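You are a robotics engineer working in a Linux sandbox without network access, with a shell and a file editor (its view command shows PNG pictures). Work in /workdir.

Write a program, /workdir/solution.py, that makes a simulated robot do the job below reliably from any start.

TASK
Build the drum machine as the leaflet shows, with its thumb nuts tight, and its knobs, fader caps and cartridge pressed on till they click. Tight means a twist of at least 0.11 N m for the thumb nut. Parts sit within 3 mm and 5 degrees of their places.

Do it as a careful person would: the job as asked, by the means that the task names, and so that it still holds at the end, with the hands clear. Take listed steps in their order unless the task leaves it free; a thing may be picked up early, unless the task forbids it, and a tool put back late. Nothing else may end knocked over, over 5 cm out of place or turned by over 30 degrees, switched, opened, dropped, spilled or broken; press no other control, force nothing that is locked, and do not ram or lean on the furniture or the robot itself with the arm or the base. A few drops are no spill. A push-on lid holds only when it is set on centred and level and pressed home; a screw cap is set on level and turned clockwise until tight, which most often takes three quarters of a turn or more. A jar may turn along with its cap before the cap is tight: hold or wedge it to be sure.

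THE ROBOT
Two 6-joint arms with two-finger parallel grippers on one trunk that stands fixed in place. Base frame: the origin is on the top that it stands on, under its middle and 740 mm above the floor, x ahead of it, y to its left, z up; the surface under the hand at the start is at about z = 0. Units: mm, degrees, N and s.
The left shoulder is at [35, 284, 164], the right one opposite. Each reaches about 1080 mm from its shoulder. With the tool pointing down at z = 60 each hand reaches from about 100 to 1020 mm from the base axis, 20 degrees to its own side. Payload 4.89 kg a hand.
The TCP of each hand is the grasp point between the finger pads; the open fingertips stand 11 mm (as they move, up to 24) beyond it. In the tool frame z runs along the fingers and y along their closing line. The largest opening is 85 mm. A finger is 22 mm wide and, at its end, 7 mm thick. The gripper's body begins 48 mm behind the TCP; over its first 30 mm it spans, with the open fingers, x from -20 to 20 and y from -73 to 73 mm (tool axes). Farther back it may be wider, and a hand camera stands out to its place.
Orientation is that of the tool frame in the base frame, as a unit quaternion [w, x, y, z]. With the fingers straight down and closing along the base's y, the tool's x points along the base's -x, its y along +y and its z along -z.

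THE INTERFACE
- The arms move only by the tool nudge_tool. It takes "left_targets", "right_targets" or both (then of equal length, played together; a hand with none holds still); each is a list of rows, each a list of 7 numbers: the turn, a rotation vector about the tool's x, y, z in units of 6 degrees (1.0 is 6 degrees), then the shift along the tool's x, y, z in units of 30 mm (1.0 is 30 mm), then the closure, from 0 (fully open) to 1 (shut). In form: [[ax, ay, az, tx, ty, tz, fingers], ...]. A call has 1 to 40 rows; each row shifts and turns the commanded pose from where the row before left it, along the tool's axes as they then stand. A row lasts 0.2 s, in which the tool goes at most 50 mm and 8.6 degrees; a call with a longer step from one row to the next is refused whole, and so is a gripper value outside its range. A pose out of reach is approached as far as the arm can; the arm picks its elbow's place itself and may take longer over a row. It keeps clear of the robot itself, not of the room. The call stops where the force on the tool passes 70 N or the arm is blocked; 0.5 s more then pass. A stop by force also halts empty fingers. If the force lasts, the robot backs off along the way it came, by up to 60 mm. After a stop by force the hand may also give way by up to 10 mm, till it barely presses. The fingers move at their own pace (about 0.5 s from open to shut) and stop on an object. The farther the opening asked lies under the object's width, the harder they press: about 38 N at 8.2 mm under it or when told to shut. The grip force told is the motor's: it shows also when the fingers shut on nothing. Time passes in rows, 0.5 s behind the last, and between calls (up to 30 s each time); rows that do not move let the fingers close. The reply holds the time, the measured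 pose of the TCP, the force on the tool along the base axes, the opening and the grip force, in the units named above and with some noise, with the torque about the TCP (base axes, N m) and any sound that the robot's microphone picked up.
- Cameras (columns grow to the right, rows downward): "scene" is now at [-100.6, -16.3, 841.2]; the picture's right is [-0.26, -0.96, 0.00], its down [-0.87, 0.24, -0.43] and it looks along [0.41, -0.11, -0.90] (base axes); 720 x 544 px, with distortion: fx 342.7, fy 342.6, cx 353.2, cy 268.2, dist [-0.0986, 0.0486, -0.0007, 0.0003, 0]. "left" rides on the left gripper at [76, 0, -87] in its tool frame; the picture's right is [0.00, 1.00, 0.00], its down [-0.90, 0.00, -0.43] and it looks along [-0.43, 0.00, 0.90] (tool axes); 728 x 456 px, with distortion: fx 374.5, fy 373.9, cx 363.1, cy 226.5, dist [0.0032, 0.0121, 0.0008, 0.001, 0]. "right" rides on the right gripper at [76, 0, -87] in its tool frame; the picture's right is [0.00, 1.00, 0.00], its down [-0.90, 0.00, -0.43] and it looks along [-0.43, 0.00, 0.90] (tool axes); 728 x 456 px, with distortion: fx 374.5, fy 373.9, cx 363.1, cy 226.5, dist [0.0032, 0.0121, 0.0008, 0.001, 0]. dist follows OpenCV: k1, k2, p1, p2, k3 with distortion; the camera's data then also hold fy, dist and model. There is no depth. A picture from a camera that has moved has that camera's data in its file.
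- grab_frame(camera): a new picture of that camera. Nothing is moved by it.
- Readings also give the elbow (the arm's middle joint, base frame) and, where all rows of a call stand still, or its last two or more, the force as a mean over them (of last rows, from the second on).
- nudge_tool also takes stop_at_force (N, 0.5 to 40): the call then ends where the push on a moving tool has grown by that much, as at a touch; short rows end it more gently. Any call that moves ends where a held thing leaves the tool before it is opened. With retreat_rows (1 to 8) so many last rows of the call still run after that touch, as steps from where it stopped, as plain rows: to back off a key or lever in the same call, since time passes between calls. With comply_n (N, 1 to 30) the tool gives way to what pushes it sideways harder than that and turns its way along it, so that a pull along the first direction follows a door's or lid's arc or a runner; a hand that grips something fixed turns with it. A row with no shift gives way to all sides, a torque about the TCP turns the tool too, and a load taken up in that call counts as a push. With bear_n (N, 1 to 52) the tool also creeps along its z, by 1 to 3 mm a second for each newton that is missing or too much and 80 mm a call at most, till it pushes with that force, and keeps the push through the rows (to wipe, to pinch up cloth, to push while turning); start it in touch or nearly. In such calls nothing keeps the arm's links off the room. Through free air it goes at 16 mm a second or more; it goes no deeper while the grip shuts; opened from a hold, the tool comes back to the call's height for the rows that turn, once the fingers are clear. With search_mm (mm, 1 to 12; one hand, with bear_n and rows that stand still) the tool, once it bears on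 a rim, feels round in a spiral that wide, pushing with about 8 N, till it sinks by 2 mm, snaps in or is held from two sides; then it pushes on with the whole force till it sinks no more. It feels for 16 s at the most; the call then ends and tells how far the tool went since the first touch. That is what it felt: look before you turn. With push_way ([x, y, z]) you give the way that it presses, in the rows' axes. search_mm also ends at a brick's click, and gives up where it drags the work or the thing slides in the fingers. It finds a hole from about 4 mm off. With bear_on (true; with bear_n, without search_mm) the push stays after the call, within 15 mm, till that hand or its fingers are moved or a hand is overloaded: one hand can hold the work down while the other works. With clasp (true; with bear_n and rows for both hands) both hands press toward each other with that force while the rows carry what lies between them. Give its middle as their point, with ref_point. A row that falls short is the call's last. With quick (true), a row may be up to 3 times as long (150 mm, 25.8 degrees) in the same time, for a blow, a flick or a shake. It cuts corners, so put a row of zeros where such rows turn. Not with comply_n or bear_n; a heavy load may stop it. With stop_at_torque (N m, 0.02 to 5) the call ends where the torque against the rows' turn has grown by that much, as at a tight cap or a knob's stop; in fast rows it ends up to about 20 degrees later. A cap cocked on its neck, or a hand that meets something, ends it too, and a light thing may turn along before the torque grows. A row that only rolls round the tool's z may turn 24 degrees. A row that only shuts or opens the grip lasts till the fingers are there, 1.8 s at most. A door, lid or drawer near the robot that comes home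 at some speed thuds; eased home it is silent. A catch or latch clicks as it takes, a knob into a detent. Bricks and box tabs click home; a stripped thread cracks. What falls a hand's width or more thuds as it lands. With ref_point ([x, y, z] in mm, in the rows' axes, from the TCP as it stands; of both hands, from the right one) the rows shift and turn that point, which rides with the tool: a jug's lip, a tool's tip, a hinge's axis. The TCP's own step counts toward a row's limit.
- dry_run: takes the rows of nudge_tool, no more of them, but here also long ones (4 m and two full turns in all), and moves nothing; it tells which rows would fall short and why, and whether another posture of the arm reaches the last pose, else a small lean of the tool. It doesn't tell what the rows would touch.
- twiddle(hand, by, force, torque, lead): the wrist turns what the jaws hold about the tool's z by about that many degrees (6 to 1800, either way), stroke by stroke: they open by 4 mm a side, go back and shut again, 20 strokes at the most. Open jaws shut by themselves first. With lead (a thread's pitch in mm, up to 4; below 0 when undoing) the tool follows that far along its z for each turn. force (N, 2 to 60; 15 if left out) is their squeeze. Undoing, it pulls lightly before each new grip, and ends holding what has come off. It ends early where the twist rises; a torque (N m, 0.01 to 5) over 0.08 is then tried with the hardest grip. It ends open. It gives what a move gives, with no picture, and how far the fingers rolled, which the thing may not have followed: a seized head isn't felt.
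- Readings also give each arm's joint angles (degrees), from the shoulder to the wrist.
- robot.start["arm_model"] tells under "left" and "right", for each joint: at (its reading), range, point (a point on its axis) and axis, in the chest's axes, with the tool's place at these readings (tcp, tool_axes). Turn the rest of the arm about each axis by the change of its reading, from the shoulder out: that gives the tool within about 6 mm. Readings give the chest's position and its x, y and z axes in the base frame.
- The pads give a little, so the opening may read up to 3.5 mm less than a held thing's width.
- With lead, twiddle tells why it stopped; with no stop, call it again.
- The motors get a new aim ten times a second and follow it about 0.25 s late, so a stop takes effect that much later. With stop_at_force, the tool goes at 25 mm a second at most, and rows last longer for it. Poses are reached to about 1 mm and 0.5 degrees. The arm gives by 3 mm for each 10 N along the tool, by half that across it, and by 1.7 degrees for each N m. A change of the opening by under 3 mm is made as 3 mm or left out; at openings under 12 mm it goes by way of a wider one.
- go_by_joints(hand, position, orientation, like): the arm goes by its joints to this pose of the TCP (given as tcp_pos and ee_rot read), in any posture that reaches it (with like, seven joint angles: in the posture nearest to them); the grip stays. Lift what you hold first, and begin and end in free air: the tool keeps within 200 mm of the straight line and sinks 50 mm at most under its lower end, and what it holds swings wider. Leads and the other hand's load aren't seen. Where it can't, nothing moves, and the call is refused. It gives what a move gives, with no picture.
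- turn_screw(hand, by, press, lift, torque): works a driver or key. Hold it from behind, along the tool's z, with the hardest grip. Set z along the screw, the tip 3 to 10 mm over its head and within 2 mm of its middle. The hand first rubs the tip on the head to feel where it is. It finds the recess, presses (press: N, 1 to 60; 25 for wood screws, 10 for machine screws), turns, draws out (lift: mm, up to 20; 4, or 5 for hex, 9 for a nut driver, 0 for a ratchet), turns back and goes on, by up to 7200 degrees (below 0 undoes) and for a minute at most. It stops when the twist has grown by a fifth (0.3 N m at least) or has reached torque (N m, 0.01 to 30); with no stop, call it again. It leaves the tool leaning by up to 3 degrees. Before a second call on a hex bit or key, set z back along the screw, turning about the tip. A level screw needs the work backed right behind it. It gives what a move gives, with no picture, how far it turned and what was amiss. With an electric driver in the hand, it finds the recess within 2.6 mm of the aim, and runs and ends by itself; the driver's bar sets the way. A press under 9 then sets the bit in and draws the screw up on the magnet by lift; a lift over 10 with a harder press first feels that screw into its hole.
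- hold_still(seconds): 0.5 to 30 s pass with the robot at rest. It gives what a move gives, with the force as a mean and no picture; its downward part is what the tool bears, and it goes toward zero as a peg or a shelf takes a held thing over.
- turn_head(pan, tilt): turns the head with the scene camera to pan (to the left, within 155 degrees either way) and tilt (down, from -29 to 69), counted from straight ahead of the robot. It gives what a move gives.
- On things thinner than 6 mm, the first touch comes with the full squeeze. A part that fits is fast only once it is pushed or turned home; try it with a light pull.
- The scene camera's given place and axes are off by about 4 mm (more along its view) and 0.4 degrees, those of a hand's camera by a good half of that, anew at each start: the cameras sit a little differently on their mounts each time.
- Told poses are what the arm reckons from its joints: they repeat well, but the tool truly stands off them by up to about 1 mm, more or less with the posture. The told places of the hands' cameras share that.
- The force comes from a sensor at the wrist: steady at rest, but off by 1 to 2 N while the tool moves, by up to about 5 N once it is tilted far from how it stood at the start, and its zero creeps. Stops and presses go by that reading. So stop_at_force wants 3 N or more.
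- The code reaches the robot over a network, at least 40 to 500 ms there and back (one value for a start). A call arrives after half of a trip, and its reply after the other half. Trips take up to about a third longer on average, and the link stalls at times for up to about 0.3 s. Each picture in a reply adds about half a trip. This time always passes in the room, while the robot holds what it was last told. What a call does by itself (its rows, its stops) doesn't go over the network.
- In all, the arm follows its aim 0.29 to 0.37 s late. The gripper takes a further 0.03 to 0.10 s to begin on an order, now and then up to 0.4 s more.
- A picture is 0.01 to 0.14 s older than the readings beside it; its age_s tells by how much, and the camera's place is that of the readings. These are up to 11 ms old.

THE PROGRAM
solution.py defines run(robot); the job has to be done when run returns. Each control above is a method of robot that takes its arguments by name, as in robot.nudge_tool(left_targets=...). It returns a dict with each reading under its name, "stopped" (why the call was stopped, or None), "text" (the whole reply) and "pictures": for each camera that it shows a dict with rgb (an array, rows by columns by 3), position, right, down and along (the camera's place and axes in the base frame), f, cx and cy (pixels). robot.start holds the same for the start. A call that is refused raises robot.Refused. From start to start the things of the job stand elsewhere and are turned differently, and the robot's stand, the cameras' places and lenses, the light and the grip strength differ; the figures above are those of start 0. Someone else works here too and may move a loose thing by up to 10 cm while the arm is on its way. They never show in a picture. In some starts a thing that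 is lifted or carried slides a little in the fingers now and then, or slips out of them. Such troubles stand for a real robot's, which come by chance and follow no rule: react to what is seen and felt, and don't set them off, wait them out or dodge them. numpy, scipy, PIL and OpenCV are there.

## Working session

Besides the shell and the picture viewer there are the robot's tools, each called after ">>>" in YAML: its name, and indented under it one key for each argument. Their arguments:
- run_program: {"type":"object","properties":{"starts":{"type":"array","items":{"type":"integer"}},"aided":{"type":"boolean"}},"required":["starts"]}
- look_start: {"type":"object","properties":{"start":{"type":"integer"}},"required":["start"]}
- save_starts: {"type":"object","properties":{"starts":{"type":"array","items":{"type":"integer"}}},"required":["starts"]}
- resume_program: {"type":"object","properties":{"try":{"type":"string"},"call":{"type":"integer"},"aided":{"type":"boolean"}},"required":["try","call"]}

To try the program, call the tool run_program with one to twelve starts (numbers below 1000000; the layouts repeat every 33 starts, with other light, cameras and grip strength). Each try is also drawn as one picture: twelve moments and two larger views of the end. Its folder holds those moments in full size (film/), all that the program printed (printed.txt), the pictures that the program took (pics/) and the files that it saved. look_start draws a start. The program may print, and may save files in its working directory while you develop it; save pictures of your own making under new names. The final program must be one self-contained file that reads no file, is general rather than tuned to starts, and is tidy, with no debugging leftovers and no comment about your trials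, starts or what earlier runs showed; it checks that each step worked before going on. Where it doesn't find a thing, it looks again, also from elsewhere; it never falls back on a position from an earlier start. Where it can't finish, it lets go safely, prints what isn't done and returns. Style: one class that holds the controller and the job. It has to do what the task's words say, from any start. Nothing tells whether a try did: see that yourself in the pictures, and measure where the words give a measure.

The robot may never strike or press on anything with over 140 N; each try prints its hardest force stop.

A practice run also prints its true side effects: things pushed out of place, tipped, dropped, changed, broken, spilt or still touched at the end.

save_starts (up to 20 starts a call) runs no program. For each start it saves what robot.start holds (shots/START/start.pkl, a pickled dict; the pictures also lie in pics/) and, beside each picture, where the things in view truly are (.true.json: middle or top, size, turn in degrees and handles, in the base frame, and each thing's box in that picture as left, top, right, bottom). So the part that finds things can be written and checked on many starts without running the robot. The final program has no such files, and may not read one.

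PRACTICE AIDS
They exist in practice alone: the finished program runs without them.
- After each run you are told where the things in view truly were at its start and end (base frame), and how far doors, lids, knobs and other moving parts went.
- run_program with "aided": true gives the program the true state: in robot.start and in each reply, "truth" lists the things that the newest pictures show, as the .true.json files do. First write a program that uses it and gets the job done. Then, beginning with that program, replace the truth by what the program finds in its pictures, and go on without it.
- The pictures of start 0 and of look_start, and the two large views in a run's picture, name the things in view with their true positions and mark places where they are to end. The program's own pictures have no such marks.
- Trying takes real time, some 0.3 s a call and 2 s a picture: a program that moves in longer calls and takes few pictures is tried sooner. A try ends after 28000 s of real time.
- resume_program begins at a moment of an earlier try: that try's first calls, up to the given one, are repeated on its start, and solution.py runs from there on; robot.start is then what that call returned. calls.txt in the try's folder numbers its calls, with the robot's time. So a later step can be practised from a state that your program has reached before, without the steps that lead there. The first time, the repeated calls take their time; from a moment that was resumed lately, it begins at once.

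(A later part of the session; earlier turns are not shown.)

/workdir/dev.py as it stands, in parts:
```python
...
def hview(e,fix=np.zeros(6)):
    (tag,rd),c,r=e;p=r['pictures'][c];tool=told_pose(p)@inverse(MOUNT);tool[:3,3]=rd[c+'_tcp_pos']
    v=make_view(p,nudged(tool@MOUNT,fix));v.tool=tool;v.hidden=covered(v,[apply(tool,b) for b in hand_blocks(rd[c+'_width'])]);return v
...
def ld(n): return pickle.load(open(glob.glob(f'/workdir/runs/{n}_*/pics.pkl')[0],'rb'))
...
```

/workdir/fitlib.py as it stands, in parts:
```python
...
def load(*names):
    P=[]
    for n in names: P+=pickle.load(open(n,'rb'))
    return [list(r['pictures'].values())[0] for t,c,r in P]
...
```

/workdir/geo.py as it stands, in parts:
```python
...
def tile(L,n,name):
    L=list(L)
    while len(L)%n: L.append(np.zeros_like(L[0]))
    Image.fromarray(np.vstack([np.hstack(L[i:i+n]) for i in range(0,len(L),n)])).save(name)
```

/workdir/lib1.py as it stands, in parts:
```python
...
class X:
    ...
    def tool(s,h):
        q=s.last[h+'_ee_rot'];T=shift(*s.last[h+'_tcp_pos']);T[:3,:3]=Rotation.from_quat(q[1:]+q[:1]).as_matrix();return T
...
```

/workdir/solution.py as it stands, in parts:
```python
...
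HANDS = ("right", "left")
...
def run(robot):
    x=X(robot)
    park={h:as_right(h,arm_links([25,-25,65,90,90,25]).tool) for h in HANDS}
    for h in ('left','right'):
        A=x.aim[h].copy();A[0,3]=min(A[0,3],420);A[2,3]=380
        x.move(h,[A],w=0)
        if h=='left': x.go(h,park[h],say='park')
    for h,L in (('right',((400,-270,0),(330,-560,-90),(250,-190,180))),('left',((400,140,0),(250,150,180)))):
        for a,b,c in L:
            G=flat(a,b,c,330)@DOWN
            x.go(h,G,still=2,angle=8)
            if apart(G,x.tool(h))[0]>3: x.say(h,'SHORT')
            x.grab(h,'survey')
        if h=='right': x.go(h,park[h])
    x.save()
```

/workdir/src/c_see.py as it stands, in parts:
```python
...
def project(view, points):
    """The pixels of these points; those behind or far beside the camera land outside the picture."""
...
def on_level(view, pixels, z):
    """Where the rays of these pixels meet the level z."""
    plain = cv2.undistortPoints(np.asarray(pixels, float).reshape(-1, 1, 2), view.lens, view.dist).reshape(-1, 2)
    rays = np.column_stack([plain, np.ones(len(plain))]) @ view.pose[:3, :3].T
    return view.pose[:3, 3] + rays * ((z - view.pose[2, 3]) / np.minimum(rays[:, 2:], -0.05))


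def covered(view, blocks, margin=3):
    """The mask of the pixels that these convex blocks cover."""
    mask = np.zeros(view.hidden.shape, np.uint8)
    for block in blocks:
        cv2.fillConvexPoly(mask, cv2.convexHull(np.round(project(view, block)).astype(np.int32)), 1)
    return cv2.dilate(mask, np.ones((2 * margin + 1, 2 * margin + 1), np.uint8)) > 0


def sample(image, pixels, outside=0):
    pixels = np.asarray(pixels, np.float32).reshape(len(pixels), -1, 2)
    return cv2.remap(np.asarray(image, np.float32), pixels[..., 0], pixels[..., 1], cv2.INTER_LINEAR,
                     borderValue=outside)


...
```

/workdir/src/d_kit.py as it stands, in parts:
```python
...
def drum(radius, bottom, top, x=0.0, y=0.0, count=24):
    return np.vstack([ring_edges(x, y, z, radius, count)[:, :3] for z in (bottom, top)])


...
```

```bash
cd /workdir && sed -i 's/\[25,-25,65,90,90,25\]/[25,-25,65,40,90,25]/' solution.py && python3 - <<'EOF'
from dev import *
L=[]
for n in ('011_start0','011_start12'):
    for e in pickle.load(open(f'runs/{n}/pics.pkl','rb')):
        v=hview(e);im=v.rgb.astype(np.uint8);L.append(cv2.resize(im,None,fx=.62,fy=.62,interpolation=cv2.INTER_AREA))
tile(L[:5]+L[5:9],3,'view/a.png')
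# brightness / noise of the hand cameras per start
for k in range(33):
    st=pickle.load(open(f'shots/{k}/start.pkl','rb'));s=''
    for h in HANDS:
        im=st['pictures'][h]['rgb'].astype(np.float32)[:200];s+=' %s n%.1f'%(np.median(im.reshape(-1,3),0).astype(int),np.median(abs(im-cv2.GaussianBlur(im,(0,0),1.5)))*1.5)
    print(k,s,end=' |' if k%2==0 else '\n')
EOF
```

```text
0  [117  99  81] n1.9 [128 100  66] n1.3 |1  [103  85  63] n1.1 [126 100  70] n1.1
2  [106  88  66] n2.8 [123  98  69] n1.4 |3  [153 119  85] n1.2 [138 108  76] n1.0
4  [108  92  68] n1.0 [121  95  66] n0.9 |5  [92 72 51] n2.0 [109  85  58] n1.0
6  [111  90  67] n1.9 [99 87 65] n2.3 |7  [109  92  65] n1.0 [119  92  61] n2.1
8  [116  96  78] n2.9 [155 119  85] n2.3 |9  [128 102  74] n1.4 [142 121  86] n2.8
10  [93 74 50] n2.4 [98 76 50] n1.0 |11  [94 76 51] n2.4 [129  98  63] n1.6
12  [103  83  58] n1.1 [121  97  68] n1.6 |13  [115  90  65] n1.3 [130 102  73] n2.0
14  [111  91  63] n1.1 [120  92  61] n2.1 |15  [101  79  54] n1.7 [117  92  65] n2.5
16  [117 101  74] n1.3 [122  97  65] n2.3 |17  [116 101  73] n1.2 [130 102  68] n1.3
18  [101  80  54] n2.5 [100  74  47] n0.9 |19  [110  89  66] n1.5 [122 100  72] n2.7
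20  [102  82  61] n1.3 [127  99  69] n1.2 |21  [99 82 63] n2.3 [127  99  68] n2.1
22  [104  78  53] n1.4 [107  95  72] n1.1 |23  [103  88  65] n1.6 [117  96  69] n1.2
24  [93 69 45] n1.9 [129  91  58] n1.7 |25  [121  99  73] n1.0 [131 105  76] n2.3
26  [105  79  53] n2.3 [140 108  72] n1.4 |27  [102  99  79] n1.1 [129 105  74] n1.6
28  [129 111  81] n2.9 [157 124  85] n2.1 |29  [105  86  62] n1.4 [109  88  60] n1.8
30  [95 77 57] n1.7 [121  98  72] n2.0 |31  [86 74 54] n3.1 [142 108  66] n0.9
32  [133 108  77] n2.2 [149 121  92] n2.3 |
```

View /workdir/view/a.png

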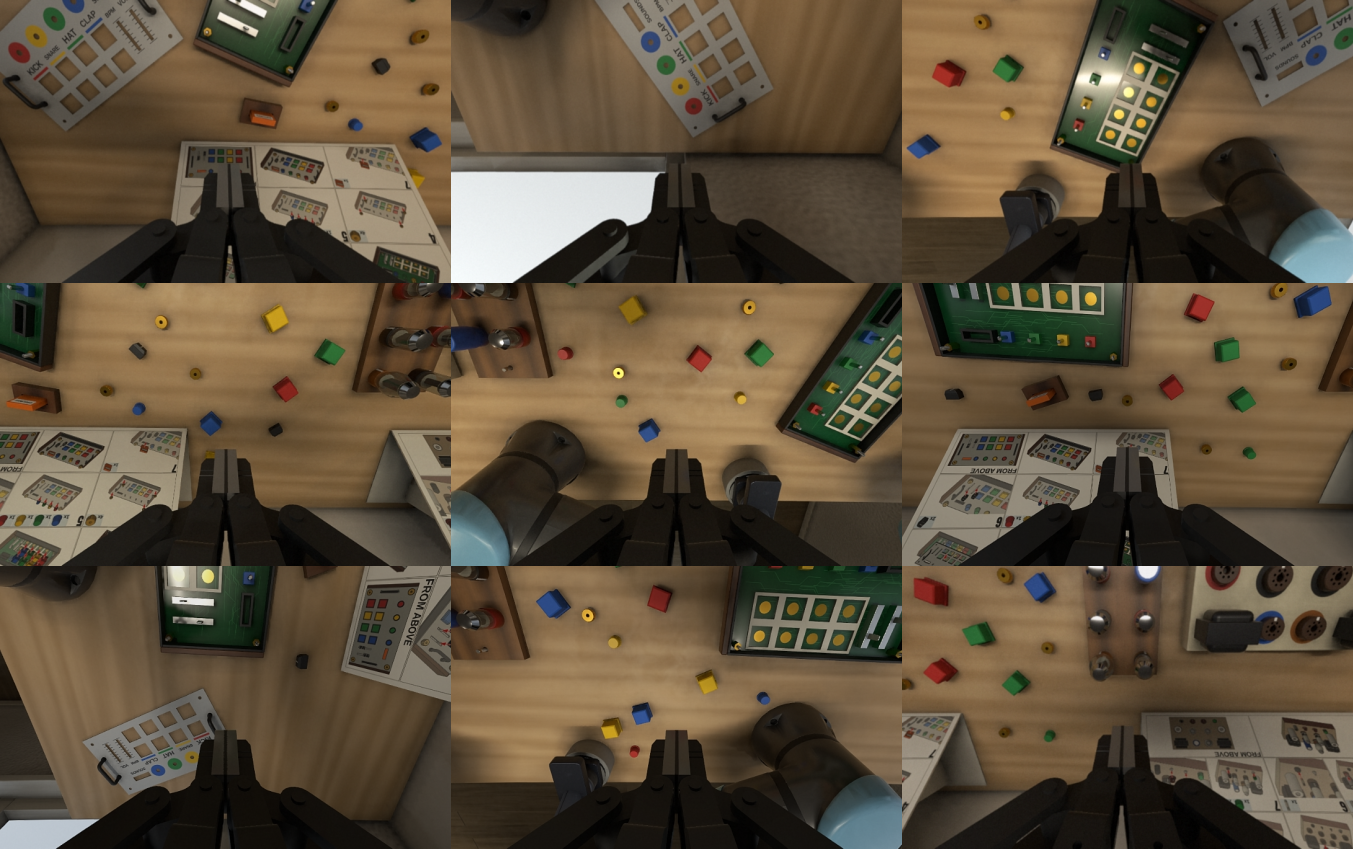

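>>> run_program:
  starts: [5,10,19,24,27,31]

```text
start 5: the program ran to its end; ended at 47 s after 15 calls; force stops 0; side effects: none; picture: runs/012_start5/film.png
truly, at the start (base frame, mm): drum machine case middle [321.0, -299.0, 25.0], turned -91.0 degrees; red pad middle [187.0, -257.0, 15.0], turned -41.0 degrees; red pad middle [389.0, -101.0, 15.0], turned 175.0 degrees; yellow pad middle [496.0, 69.0, 15.0], turned 101.0 degrees; yellow pad middle [502.0, 141.0, 15.0], turned -69.0 degrees; green pad middle [99.0, 27.0, 15.0], turned 0.0 degrees; green pad middle [359.0, 26.0, 15.0], turned -109.0 degrees; blue pad middle [151.0, -197.0, 15.0], turned 80.0 degrees; blue pad middle [227.0, -81.0, 15.0], turned 134.0 degrees; top panel middle [318.0, -654.0, 18.0], turned -7.0 degrees; thumb nut middle [108.0, -108.0, 8.0], turned 38.0 degrees; thumb nut middle [575.0, -65.0, 8.0], turned 175.0 degrees; thumb nut middle [513.0, -2.0, 8.0], turned 70.0 degrees; thumb nut middle [278.0, 118.0, 8.0], turned -30.0 degrees; red knob middle [305.0, -54.0, 9.0], turned 172.0 degrees; yellow knob middle [462.0, -152.0, 9.0], turned -38.0 degrees
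truly, at the end (base frame, mm): drum machine case middle [321.0, -299.0, 25.0], turned -91.0 degrees; red pad middle [187.0, -257.0, 15.0], turned -41.0 degrees; red pad middle [389.0, -101.0, 15.0], turned 175.0 degrees; yellow pad middle [496.0, 69.0, 15.0], turned 101.0 degrees; yellow pad middle [502.0, 141.0, 15.0], turned -69.0 degrees; green pad middle [99.0, 27.0, 15.0], turned 0.0 degrees; green pad middle [359.0, 26.0, 15.0], turned -109.0 degrees; blue pad middle [151.0, -197.0, 15.0], turned 80.0 degrees; blue pad middle [227.0, -81.0, 15.0], turned 134.0 degrees; top panel middle [318.0, -654.0, 18.0], turned -7.0 degrees; thumb nut middle [108.0, -108.0, 8.0], turned 38.0 degrees; thumb nut middle [575.0, -65.0, 8.0], turned 175.0 degrees; thumb nut middle [513.0, -2.0, 8.0], turned 70.0 degrees; thumb nut middle [278.0, 118.0, 8.0], turned -30.0 degrees; red knob middle [305.0, -54.0, 9.0], turned 172.0 degrees; yellow knob middle [462.0, -152.0, 9.0], turned -38.0 degrees
park [159.5, 226.7, 607.2] F [-0.4, -0.6, -1.1] M [0.08, -0.08, -0.02] w 0.0 31.8

start 10: the program ran to its end; ended at 40 s after 15 calls; force stops 0; side effects: none; picture: runs/012_start10/film.png
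truly, at the start (base frame, mm): drum machine case middle [263.0, -150.0, 25.0], turned -90.0 degrees; red pad middle [457.0, 193.0, 15.0], turned 42.0 degrees; red pad middle [101.0, 161.0, 15.0], turned -55.0 degrees; yellow pad middle [70.0, -203.0, 15.0], turned 117.0 degrees; yellow pad middle [144.0, 65.0, 15.0], turned -84.0 degrees; green pad middle [281.0, 96.0, 15.0], turned -103.0 degrees; green pad middle [136.0, 301.0, 15.0], turned 136.0 degrees; blue pad middle [537.0, 146.0, 15.0], turned 1.0 degrees; blue pad middle [441.0, -29.0, 15.0], turned 178.0 degrees; top panel middle [277.0, -515.0, 18.0], turned 77.0 degrees; thumb nut middle [216.0, 112.0, 8.0], turned -9.0 degrees; thumb nut middle [381.0, -23.0, 8.0], turned -48.0 degrees; thumb nut middle [346.0, 96.0, 8.0], turned -75.0 degrees; thumb nut middle [100.0, -24.0, 8.0], turned -43.0 degrees; red knob middle [385.0, -76.0, 9.0], turned -74.0 degrees; yellow knob middle [424.0, -115.0, 9.0], turned -15.0 degrees
truly, at the end (base frame, mm): drum machine case middle [263.0, -150.0, 25.0], turned -90.0 degrees; red pad middle [457.0, 193.0, 15.0], turned 42.0 degrees; red pad middle [101.0, 161.0, 15.0], turned -55.0 degrees; yellow pad middle [70.0, -203.0, 15.0], turned 117.0 degrees; yellow pad middle [144.0, 65.0, 15.0], turned -84.0 degrees; green pad middle [281.0, 96.0, 15.0], turned -103.0 degrees; green pad middle [136.0, 301.0, 15.0], turned 136.0 degrees; blue pad middle [537.0, 146.0, 15.0], turned 1.0 degrees; blue pad middle [441.0, -29.0, 15.0], turned 178.0 degrees; top panel middle [277.0, -515.0, 18.0], turned 77.0 degrees; thumb nut middle [216.0, 112.0, 8.0], turned -9.0 degrees; thumb nut middle [381.0, -23.0, 8.0], turned -48.0 degrees; thumb nut middle [346.0, 96.0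, 8.0], turned -75.0 degrees; thumb nut middle [100.0, -24.0, 8.0], turned -43.0 degrees; red knob middle [385.0, -76.0, 9.0], turned -74.0 degrees; yellow knob middle [424.0, -115.0, 9.0], turned -15.0 degrees
park [159.4, 226.3, 608.1] F [0.2, -0.2, 0.7] M [0.05, 0.03, 0.01] w 0.0 22.9

start 19: the program ran to its end; ended at 38 s after 15 calls; force stops 0; side effects: none; picture: runs/012_start19/film.png
truly, at the start (base frame, mm): drum machine case middle [194.0, -162.0, 25.0], turned 8.0 degrees; red pad middle [318.0, 299.0, 15.0], turned 6.0 degrees; red pad middle [316.0, -2.0, 15.0], turned 7.0 degrees; yellow pad middle [392.0, 125.0, 15.0], turned 137.0 degrees; green pad middle [377.0, 245.0, 15.0], turned -132.0 degrees; green pad middle [470.0, -121.0, 15.0], turned 175.0 degrees; blue pad middle [571.0, 206.0, 15.0], turned 52.0 degrees; blue pad middle [164.0, 294.0, 15.0], turned 106.0 degrees; top panel middle [322.0, -427.0, 18.0], turned -12.0 degrees; thumb nut middle [434.0, 2.0, 8.0], turned 125.0 degrees; thumb nut middle [175.0, 168.0, 8.0], turned -127.0 degrees; thumb nut middle [288.0, 166.0, 8.0], turned -36.0 degrees; thumb nut middle [225.0, 306.0, 8.0], turned -19.0 degrees; red knob middle [417.0, -132.0, 9.0], turned 120.0 degrees; yellow knob middle [496.0, 101.0, 9.0], turned -130.0 degrees; green knob middle [325.0, 114.0, 9.0], turned 73.0 degrees
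truly, at the end (base frame, mm): drum machine case middle [194.0, -162.0, 25.0], turned 8.0 degrees; red pad middle [318.0, 299.0, 15.0], turned 6.0 degrees; red pad middle [316.0, -2.0, 15.0], turned 7.0 degrees; yellow pad middle [392.0, 125.0, 15.0], turned 137.0 degrees; yellow pad middle [97.0, 282.0, 15.0], turned 105.0 degrees; green pad middle [377.0, 245.0, 15.0], turned -132.0 degrees; green pad middle [470.0, -121.0, 15.0], turned 175.0 degrees; blue pad middle [571.0, 206.0, 15.0], turned 52.0 degrees; blue pad middle [164.0, 294.0, 15.0], turned 106.0 degrees; top panel middle [322.0, -427.0, 18.0], turned -12.0 degrees; thumb nut middle [434.0, 2.0, 8.0], turned 125.0 degrees; thumb nut middle [175.0, 168.0, 8.0], turned -127.0 degrees; thumb nut middle [288.0, 166.0, 8.0], turned -36.0 degrees; thumb nut middle [225.0, 306.0, 8.0], turned -19.0 degrees; red knob middle [417.0, -132.0, 9.0], turned 120.0 degrees; yellow knob middle [496.0, 101.0, 9.0], turned -130.0 degrees
park [159.2, 225.2, 606.7] F [0.4, 0.0, -0.1] M [0.01, 0.06, -0.02] w 0.0 30.2

start 24: the program ran to its end; ended at 40 s after 15 calls; force stops 0; side effects: none; picture: runs/012_start24/film.png
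truly, at the start (base frame, mm): drum machine case middle [322.0, -125.0, 25.0], turned -89.0 degrees; red pad middle [275.0, 137.0, 15.0], turned 31.0 degrees; red pad middle [576.0, 179.0, 15.0], turned 108.0 degrees; yellow pad middle [153.0, -59.0, 15.0], turned 113.0 degrees; yellow pad middle [300.0, 275.0, 15.0], turned -63.0 degrees; green pad middle [235.0, 299.0, 15.0], turned -138.0 degrees; green pad middle [464.0, -19.0, 15.0], turned 176.0 degrees; blue pad middle [217.0, 136.0, 15.0], turned -111.0 degrees; blue pad middle [483.0, 282.0, 15.0], turned -18.0 degrees; top panel middle [336.0, -491.0, 18.0], turned -121.0 degrees; thumb nut middle [507.0, -158.0, 8.0], turned 161.0 degrees; thumb nut middle [376.0, 64.0, 8.0], turned 69.0 degrees; thumb nut middle [362.0, 206.0, 8.0], turned -171.0 degrees; thumb nut middle [206.0, 73.0, 8.0], turned 115.0 degrees; red knob middle [439.0, 155.0, 9.0], turned 155.0 degrees; yellow knob middle [108.0, 53.0, 9.0], turned -137.0 degrees
truly, at the end (base frame, mm): drum machine case middle [322.0, -125.0, 25.0], turned -89.0 degrees; red pad middle [275.0, 137.0, 15.0], turned 31.0 degrees; red pad middle [576.0, 179.0, 15.0], turned 108.0 degrees; yellow pad middle [153.0, -59.0, 15.0], turned 113.0 degrees; yellow pad middle [300.0, 275.0, 15.0], turned -63.0 degrees; green pad middle [235.0, 299.0, 15.0], turned -138.0 degrees; green pad middle [464.0, -19.0, 15.0], turned 176.0 degrees; blue pad middle [217.0, 136.0, 15.0], turned -111.0 degrees; blue pad middle [483.0, 282.0, 15.0], turned -18.0 degrees; top panel middle [336.0, -491.0, 18.0], turned -121.0 degrees; thumb nut middle [507.0, -158.0, 8.0], turned 161.0 degrees; thumb nut middle [376.0, 64.0, 8.0], turned 69.0 degrees; thumb nut middle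 [362.0, 206.0, 8.0], turned -171.0 degrees; thumb nut middle [206.0, 73.0, 8.0], turned 115.0 degrees; red knob middle [439.0, 155.0, 9.0], turned 155.0 degrees; yellow knob middle [108.0, 53.0, 9.0], turned -137.0 degrees
park [159.6, 225.8, 607.2] F [-0.1, 0.0, -0.2] M [0.0, 0.0, 0.01] w 0.0 22.2

start 27: the program ran to its end; ended at 38 s after 15 calls; force stops 0; side effects: none; picture: runs/012_start27/film.png
truly, at the start (base frame, mm): drum machine case middle [313.0, -100.0, 25.0], turned -90.0 degrees; red pad middle [557.0, 255.0, 15.0], turned 163.0 degrees; red pad middle [230.0, 192.0, 15.0], turned -61.0 degrees; yellow pad middle [189.0, -187.0, 15.0], turned -72.0 degrees; yellow pad middle [488.0, 248.0, 15.0], turned -7.0 degrees; green pad middle [57.0, 103.0, 15.0], turned -2.0 degrees; green pad middle [273.0, 260.0, 15.0], turned -15.0 degrees; blue pad middle [450.0, -35.0, 15.0], turned 176.0 degrees; blue pad middle [157.0, -36.0, 15.0], turned 100.0 degrees; top panel middle [304.0, -492.0, 18.0], turned -21.0 degrees; thumb nut middle [441.0, 108.0, 8.0], turned -113.0 degrees; thumb nut middle [477.0, -102.0, 8.0], turned 97.0 degrees; thumb nut middle [430.0, 259.0, 8.0], turned -27.0 degrees; red knob middle [190.0, 83.0, 9.0], turned 44.0 degrees; yellow knob middle [459.0, 326.0, 9.0], turned -109.0 degrees; green knob middle [148.0, 132.0, 9.0], turned 97.0 degrees
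truly, at the end (base frame, mm): drum machine case middle [313.0, -100.0, 25.0], turned -90.0 degrees; red pad middle [557.0, 255.0, 15.0], turned 163.0 degrees; red pad middle [230.0, 192.0, 15.0], turned -61.0 degrees; yellow pad middle [189.0, -187.0, 15.0], turned -72.0 degrees; yellow pad middle [488.0, 248.0, 15.0], turned -7.0 degrees; green pad middle [57.0, 103.0, 15.0], turned -2.0 degrees; green pad middle [273.0, 260.0, 15.0], turned -15.0 degrees; blue pad middle [450.0, -35.0, 15.0], turned 176.0 degrees; blue pad middle [157.0, -36.0, 15.0], turned 100.0 degrees; top panel middle [304.0, -492.0, 18.0], turned -21.0 degrees; thumb nut middle [441.0, 108.0, 8.0], turned -113.0 degrees; thumb nut middle [477.0, -102.0, 8.0], turned 97.0 degrees; thumb nut middle [430.0, 259.0, 8.0], turned -27.0 degrees; thumb nut middle [171.0, 287.0, 8.0], turned 59.0 degrees; red knob middle [190.0, 83.0, 9.0], turned 44.0 degrees; yellow knob middle [459.0, 326.0, 9.0], turned -109.0 degrees
park [159.2, 226.0, 606.8] F [0.4, 0.0, 0.1] M [-0.01, 0.06, -0.02] w 0.0 34.4

start 31: the program ran to its end; ended at 39 s after 15 calls; force stops 0; side effects: none; picture: runs/012_start31/film.png
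truly, at the start (base frame, mm): drum machine case middle [328.0, -193.0, 25.0], turned -92.0 degrees; red pad middle [226.0, 177.0, 15.0], turned 70.0 degrees; red pad middle [130.0, -118.0, 15.0], turned 136.0 degrees; yellow pad middle [472.0, 44.0, 15.0], turned 7.0 degrees; yellow pad middle [523.0, 108.0, 15.0], turned -79.0 degrees; green pad middle [352.0, 75.0, 15.0], turned -148.0 degrees; green pad middle [477.0, -135.0, 15.0], turned -64.0 degrees; blue pad middle [248.0, 85.0, 15.0], turned -40.0 degrees; blue pad middle [502.0, -45.0, 15.0], turned 15.0 degrees; top panel middle [304.0, -574.0, 18.0], turned 177.0 degrees; thumb nut middle [445.0, 107.0, 8.0], turned 32.0 degrees; thumb nut middle [302.0, 89.0, 8.0], turned 101.0 degrees; thumb nut middle [426.0, 232.0, 8.0], turned -66.0 degrees; thumb nut middle [193.0, 68.0, 8.0], turned -104.0 degrees; red knob middle [24.0, 71.0, 9.0], turned -15.0 degrees; yellow knob middle [397.0, 2.0, 9.0], turned -24.0 degrees
truly, at the end (base frame, mm): drum machine case middle [328.0, -193.0, 25.0], turned -92.0 degrees; red pad middle [226.0, 177.0, 15.0], turned 70.0 degrees; red pad middle [130.0, -118.0, 15.0], turned 136.0 degrees; yellow pad middle [472.0, 44.0, 15.0], turned 7.0 degrees; yellow pad middle [523.0, 108.0, 15.0], turned -79.0 degrees; green pad middle [352.0, 75.0, 15.0], turned -148.0 degrees; green pad middle [477.0, -135.0, 15.0], turned -64.0 degrees; blue pad middle [248.0, 85.0, 15.0], turned -40.0 degrees; blue pad middle [502.0, -45.0, 15.0], turned 15.0 degrees; top panel middle [304.0, -574.0, 18.0], turned 177.0 degrees; thumb nut middle [445.0, 107.0, 8.0], turned 32.0 degrees; thumb nut middle [302.0, 89.0, 8.0], turned 101.0 degrees; thumb nut middle [426.0, 232.0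, 8.0], turned -66.0 degrees; thumb nut middle [193.0, 68.0, 8.0], turned -104.0 degrees; red knob middle [24.0, 71.0, 9.0], turned -15.0 degrees; yellow knob middle [397.0, 2.0, 9.0], turned -24.0 degrees
park [159.3, 226.2, 607.2] F [-0.7, 0.9, 0.4] M [-0.1, -0.11, -0.01] w 0.0 30.8
```

```bash
cd /workdir
cat >> dev.py <<'EOF'
import json
SURVEYS={int(p.split('start')[1].split('/')[0]):p for p in sorted(glob.glob('/workdir/runs/01[12]_*/pics.pkl'))}
def truth(k): return json.load(open(f'/workdir/shots/{k%33}/pics/000_scene.true.json'))['things']
EOF
cat > t4.py <<'EOF'
from dev import *
import collections
S=collections.defaultdict(list);C=collections.defaultdict(list)
for k,p in SURVEYS.items():
    for e in pickle.load(open(p,'rb')):
        v=hview(e);L=np.log(cv2.GaussianBlur(v.rgb,(0,0),1)+6);F=np.dstack([L[...,0]-L[...,1],L[...,2]-L[...,1],L.max(2)])
        m=~v.hidden&(F[...,0]>.12)&(F[...,0]<.5)&(F[...,1]<-.2)&(F[...,1]>-.75)&(F[...,2]>4.3);ref=np.median(F[m],0)
        S['ref'].append(ref);S['tablespread'].append(np.percentile(abs(F[m]-ref),90,0))
        for t in truth(k)[1:]:
            if 'panel' in t['name']: continue
            r,h=(7,15) if 'nut' in t['name'] else (6,17) if 'knob' in t['name'] else (10,28)
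            u=project(v,drum(r,h*.3,h,*t['centre'][:2]))
            if (u<20).any() or (u>[708,436]).any() or sample(v.hidden,u).max()>0: continue
            mk=covered(v,[drum(r,h*.3,h,*t['centre'][:2])],0)
            S[t['name']].append(np.median(F[mk],0)-ref)
            c=u.mean(0).astype(int);C[t['name']].append(cv2.resize(v.rgb[c[1]-20:c[1]+20,c[0]-20:c[0]+20].astype(np.uint8),(80,80)))
for n,a in S.items(): print(n,len(a),*[np.percentile(a,q,0) for q in (3,15,50,85,97)])
tile(C['thumb nut'][:32]+C['yellow knob'][:16],16,'view/a.png')
EOF
python3 t4.py
```

```text
numpy/_core/fromnumeric.py:3860: RuntimeWarning: Mean of empty slice.
  return _methods._mean(a, axis=axis, dtype=dtype,
numpy/_core/_methods.py:136: RuntimeWarning: invalid value encountered in divide
  ret = um.true_divide(
Traceback (most recent call last):
  File "/workdir/t4.py", line 8, in <module>
    S['ref'].append(ref);S['tablespread'].append(np.percentile(abs(F[m]-ref),90,0))
                                                 ~~~~~~~~~~~~~^^^^^^^^^^^^^^^^^^^^
IndexError: index -1 is out of bounds for axis 0 with size 0
```

View /workdir/view/a.png

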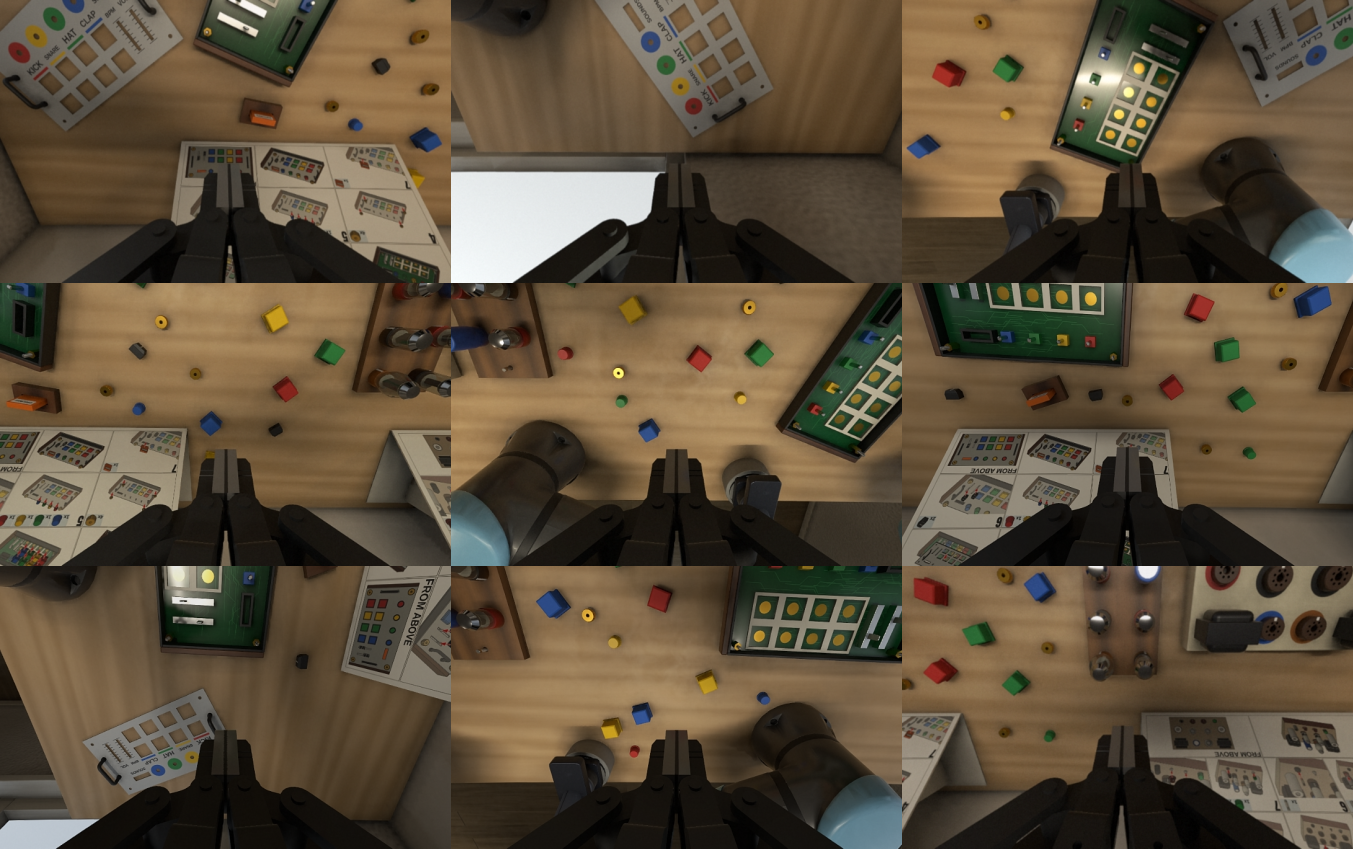

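```bash
cd /workdir && sed -i 's/&(F\[...,2\]>4.3);/\&(F[...,2]>3.2);/' t4.py && python3 t4.py
```

```text
numpy/_core/fromnumeric.py:3860: RuntimeWarning: Mean of empty slice.
  return _methods._mean(a, axis=axis, dtype=dtype,
numpy/_core/_methods.py:136: RuntimeWarning: invalid value encountered in divide
  ret = um.true_divide(
Traceback (most recent call last):
  File "/workdir/t4.py", line 8, in <module>
    S['ref'].append(ref);S['tablespread'].append(np.percentile(abs(F[m]-ref),90,0))
                                                 ~~~~~~~~~~~~~^^^^^^^^^^^^^^^^^^^^
IndexError: index -1 is out of bounds for axis 0 with size 0
```

```bash
cd /workdir && python3 - <<'EOF'
from dev import *
for k,p in SURVEYS.items():
    for i,e in enumerate(pickle.load(open(p,'rb'))):
        v=hview(e)
        if v.hidden.mean()>.3 or np.median(v.rgb[:200])<45: print(k,i,v.hidden.mean(),np.median(v.rgb[:200].reshape(-1,3),0),v.tool[:3,3],e[0][1][e[1]+'_width'])
EOF
```

```text
(no output)
```

```bash
cd /workdir && python3 - <<'EOF'
from dev import *
for k,p in SURVEYS.items():
    print(k,end=' ')
    for i,e in enumerate(pickle.load(open(p,'rb'))):
        v=hview(e);L=np.log(cv2.GaussianBlur(v.rgb,(0,0),1)+6);F=np.dstack([L[...,0]-L[...,1],L[...,2]-L[...,1],L.max(2)])
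        print(np.median(F[:250].reshape(-1,3),0),end='')
    print()
EOF
grep -n "F\[" t4.py | cut -c1-200
```

```text
0 [ 0.24 -0.38  4.75][ 0.21 -0.31  4.67][ 0.21 -0.35  4.83][ 0.23 -0.38  4.9 ][ 0.21 -0.36  4.96]
12 [ 0.21 -0.35  4.74][ 0.19 -0.3   4.6 ][ 0.2  -0.33  4.87][ 0.22 -0.33  4.75][ 0.21 -0.31  4.83]
10 [ 0.24 -0.39  4.61][ 0.21 -0.33  4.64][ 0.2  -0.34  4.73][ 0.23 -0.39  4.69][ 0.22 -0.37  4.63]
19 [ 0.21 -0.29  4.89][ 0.19 -0.23  4.61][ 0.19 -0.24  4.91][ 0.19 -0.29  4.92][ 0.17 -0.27  4.89]
24 [ 0.26 -0.39  4.58][ 0.23 -0.3   4.64][ 0.23 -0.35  4.73][ 0.31 -0.4   4.92][ 0.31 -0.38  4.94]
27 [ 0.06 -0.23  4.68][ 0.04 -0.17  4.73][ 0.04 -0.2   4.81][ 0.18 -0.31  4.82][ 0.17 -0.29  4.91]
31 [ 0.19 -0.37  4.59][ 0.17 -0.31  4.62][ 0.18 -0.35  4.68][ 0.26 -0.46  4.87][ 0.25 -0.43  4.97]
5 [ 0.26 -0.37  4.71][ 0.22 -0.28  4.64][ 0.25 -0.35  4.77][ 0.23 -0.35  4.75][ 0.22 -0.32  4.81]
7:        m=~v.hidden&(F[...,0]>.12)&(F[...,0]<.5)&(F[...,1]<-.2)&(F[...,1]>-.75)&(F[...,2]>3.2);ref=np.median(F[m],0)
8:        S['ref'].append(ref);S['tablespread'].append(np.percentile(abs(F[m]-ref),90,0))
15:            S[t['name']].append(np.median(F[mk],0)-ref)
```

```bash
cd /workdir && python3 - <<'EOF'
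s=open('t4.py').read()
s=s.replace("m=~v.hidden&(F[...,0]>.12)&(F[...,0]<.5)&(F[...,1]<-.2)&(F[...,1]>-.75)&(F[...,2]>3.2);ref=np.median(F[m],0)","""ref=np.median(F[:250].reshape(-1,3),0)
        for it in range(4): m=~v.hidden&(np.linalg.norm((F-ref)[...,:2],axis=2)<.08);ref=np.median(F[m],0)""")
open('t4.py','w').write(s)
EOF
python3 t4.py
```

```text
ref 40 [ 0.06 -0.43  4.59] [ 0.18 -0.4   4.64] [ 0.22 -0.35  4.81] [ 0.26 -0.28  4.97] [ 0.3  -0.22  5.02]
tablespread 40 [0.02 0.04 0.25] [0.02 0.04 0.28] [0.03 0.05 0.39] [0.03 0.06 0.8 ] [0.04 0.06 1.  ]
yellow pad 23 [-0.02 -1.54  0.05] [ 0.01 -1.47  0.12] [ 0.02 -1.22  0.33] [ 0.04 -1.13  0.4 ] [ 0.04 -0.68  0.48]
blue pad 28 [-0.73  0.86 -0.3 ] [-0.72  0.86 -0.18] [-0.67  0.89 -0.05] [-0.65  0.91  0.13] [-0.63  0.92  0.38]
thumb nut 54 [-0.17 -0.87 -0.56] [ 0.03 -0.82 -0.37] [ 0.09 -0.76 -0.2 ] [ 0.11 -0.64  0.34] [ 0.13 -0.31  0.58]
red pad 26 [ 0.87  0.14 -0.16] [0.88 0.17 0.03] [0.92 0.18 0.12] [0.97 0.21 0.21] [1.   0.21 0.26]
green pad 25 [-1.07 -0.34 -0.34] [-1.06 -0.32 -0.27] [-1.02 -0.31 -0.19] [-0.97 -0.3  -0.1 ] [-0.95 -0.29 -0.05]
yellow knob 15 [-0.   -1.35  0.08] [ 0.   -1.26  0.2 ] [ 0.02 -1.1   0.31] [ 0.03 -0.82  0.38] [ 0.05 -0.54  0.46]
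red knob 13 [ 0.52  0.11 -0.02] [0.65 0.13 0.04] [0.84 0.18 0.09] [0.89 0.2  0.22] [0.91 0.21 0.25]
green knob 5 [-0.88 -0.3  -0.24] [-0.87 -0.29 -0.22] [-0.69 -0.16 -0.11] [-0.69 -0.14 -0.03] [-0.69 -0.12 -0.01]
```

View /workdir/view/a.png

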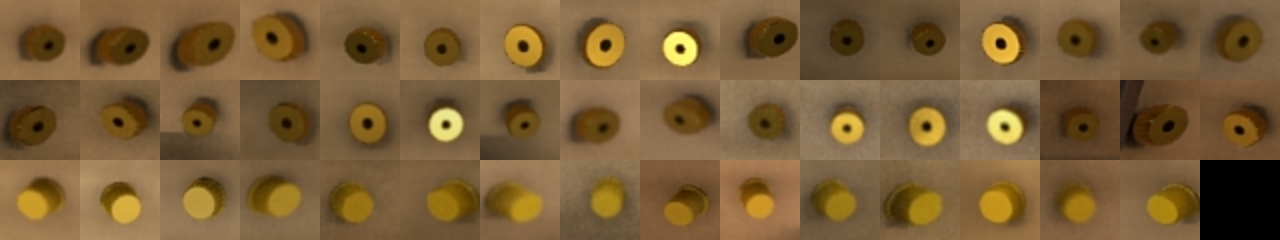

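```bash
cd /workdir && cat > t4.py <<'EOF'
from dev import *
def tints(v):
    L=np.log(cv2.GaussianBlur(v.rgb,(0,0),.8)+6);F=np.dstack([L[...,0]-L[...,1],L[...,2]-L[...,1]])
    ref=np.median(F[:250].reshape(-1,2),0)
    for it in range(4): m=~v.hidden&(np.linalg.norm(F-ref,axis=2)<.08);ref=np.median(F[m],0)
    l=L.max(2);lv=cv2.blur(l*m,(61,61))/(cv2.blur(m.astype(np.float32),(61,61))+1e-4)
    return F-ref,l-lv
L=[]
def crop(v,P,r):
    t,l=tints(v);c=project(v,P).astype(int);s=np.s_[max(0,c[1]-r):c[1]+r,max(0,c[0]-r):c[0]+r]
    g=lambda a,lo,hi:cv2.applyColorMap(np.clip((a-lo)/(hi-lo)*255,0,255).astype(np.uint8),cv2.COLORMAP_JET)[...,::-1]
    L.append(np.vstack([cv2.resize(x,(130,130),interpolation=cv2.INTER_NEAREST) for x in (v.rgb[s].astype(np.uint8),g(t[s][...,1]*.85-t[s][...,0]*.53,-.1,.5),g(-l[s],-.2,1.4))]))
    print(np.median(t[c[1]-1:c[1]+2,c[0]-1:c[0]+2].reshape(-1,2),0),l[c[1],c[0]].round(2),end=' ')
P=ld('005')
for i in (44,45,46): crop(hview(P[i]),[420,92,8],45)
for k,i,pt in ((0,3,(365,93,8)),(0,3,(530,232,8)),(12,0,(465,-322,8)),(12,1,(455,-555,8))):
    v=hview(pickle.load(open(SURVEYS[k],'rb'))[i]);px={(0,3,365):(138/.62,67/.62),(0,3,530):(276/.62,146/.62),(12,0,465):(193/.62,112/.62),(12,1,455):(302/.62,95/.62)}[k,i,pt[0]]
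    crop(v,on_level(v,px,8)[0],20)
crop(hview(P[25]),[457,-260,45],90)
v=hview(pickle.load(open(SURVEYS[12],'rb'))[0]);crop(v,on_level(v,(140/.62,116/.62),45)[0],40)
v=hview(pickle.load(open(SURVEYS[0],'rb'))[0]);crop(v,on_level(v,(263/.62,116/.62),45)[0],40)
tile(L,10,'view/a.png')
EOF
python3 t4.py
```

```text
[-0.16  0.28] -0.49 [-0.16  0.28] -0.75 [-0.01  0.08] -0.64 [-0.19  0.27] -0.98 [-0.16  0.27] -1.22 [-0.16  0.27] -1.16 [-0.17  0.28] -1.21 [0.09 0.08] -0.4 [ 0.53 -0.69] 0.41 [-0.03  0.17] 0.09 
```

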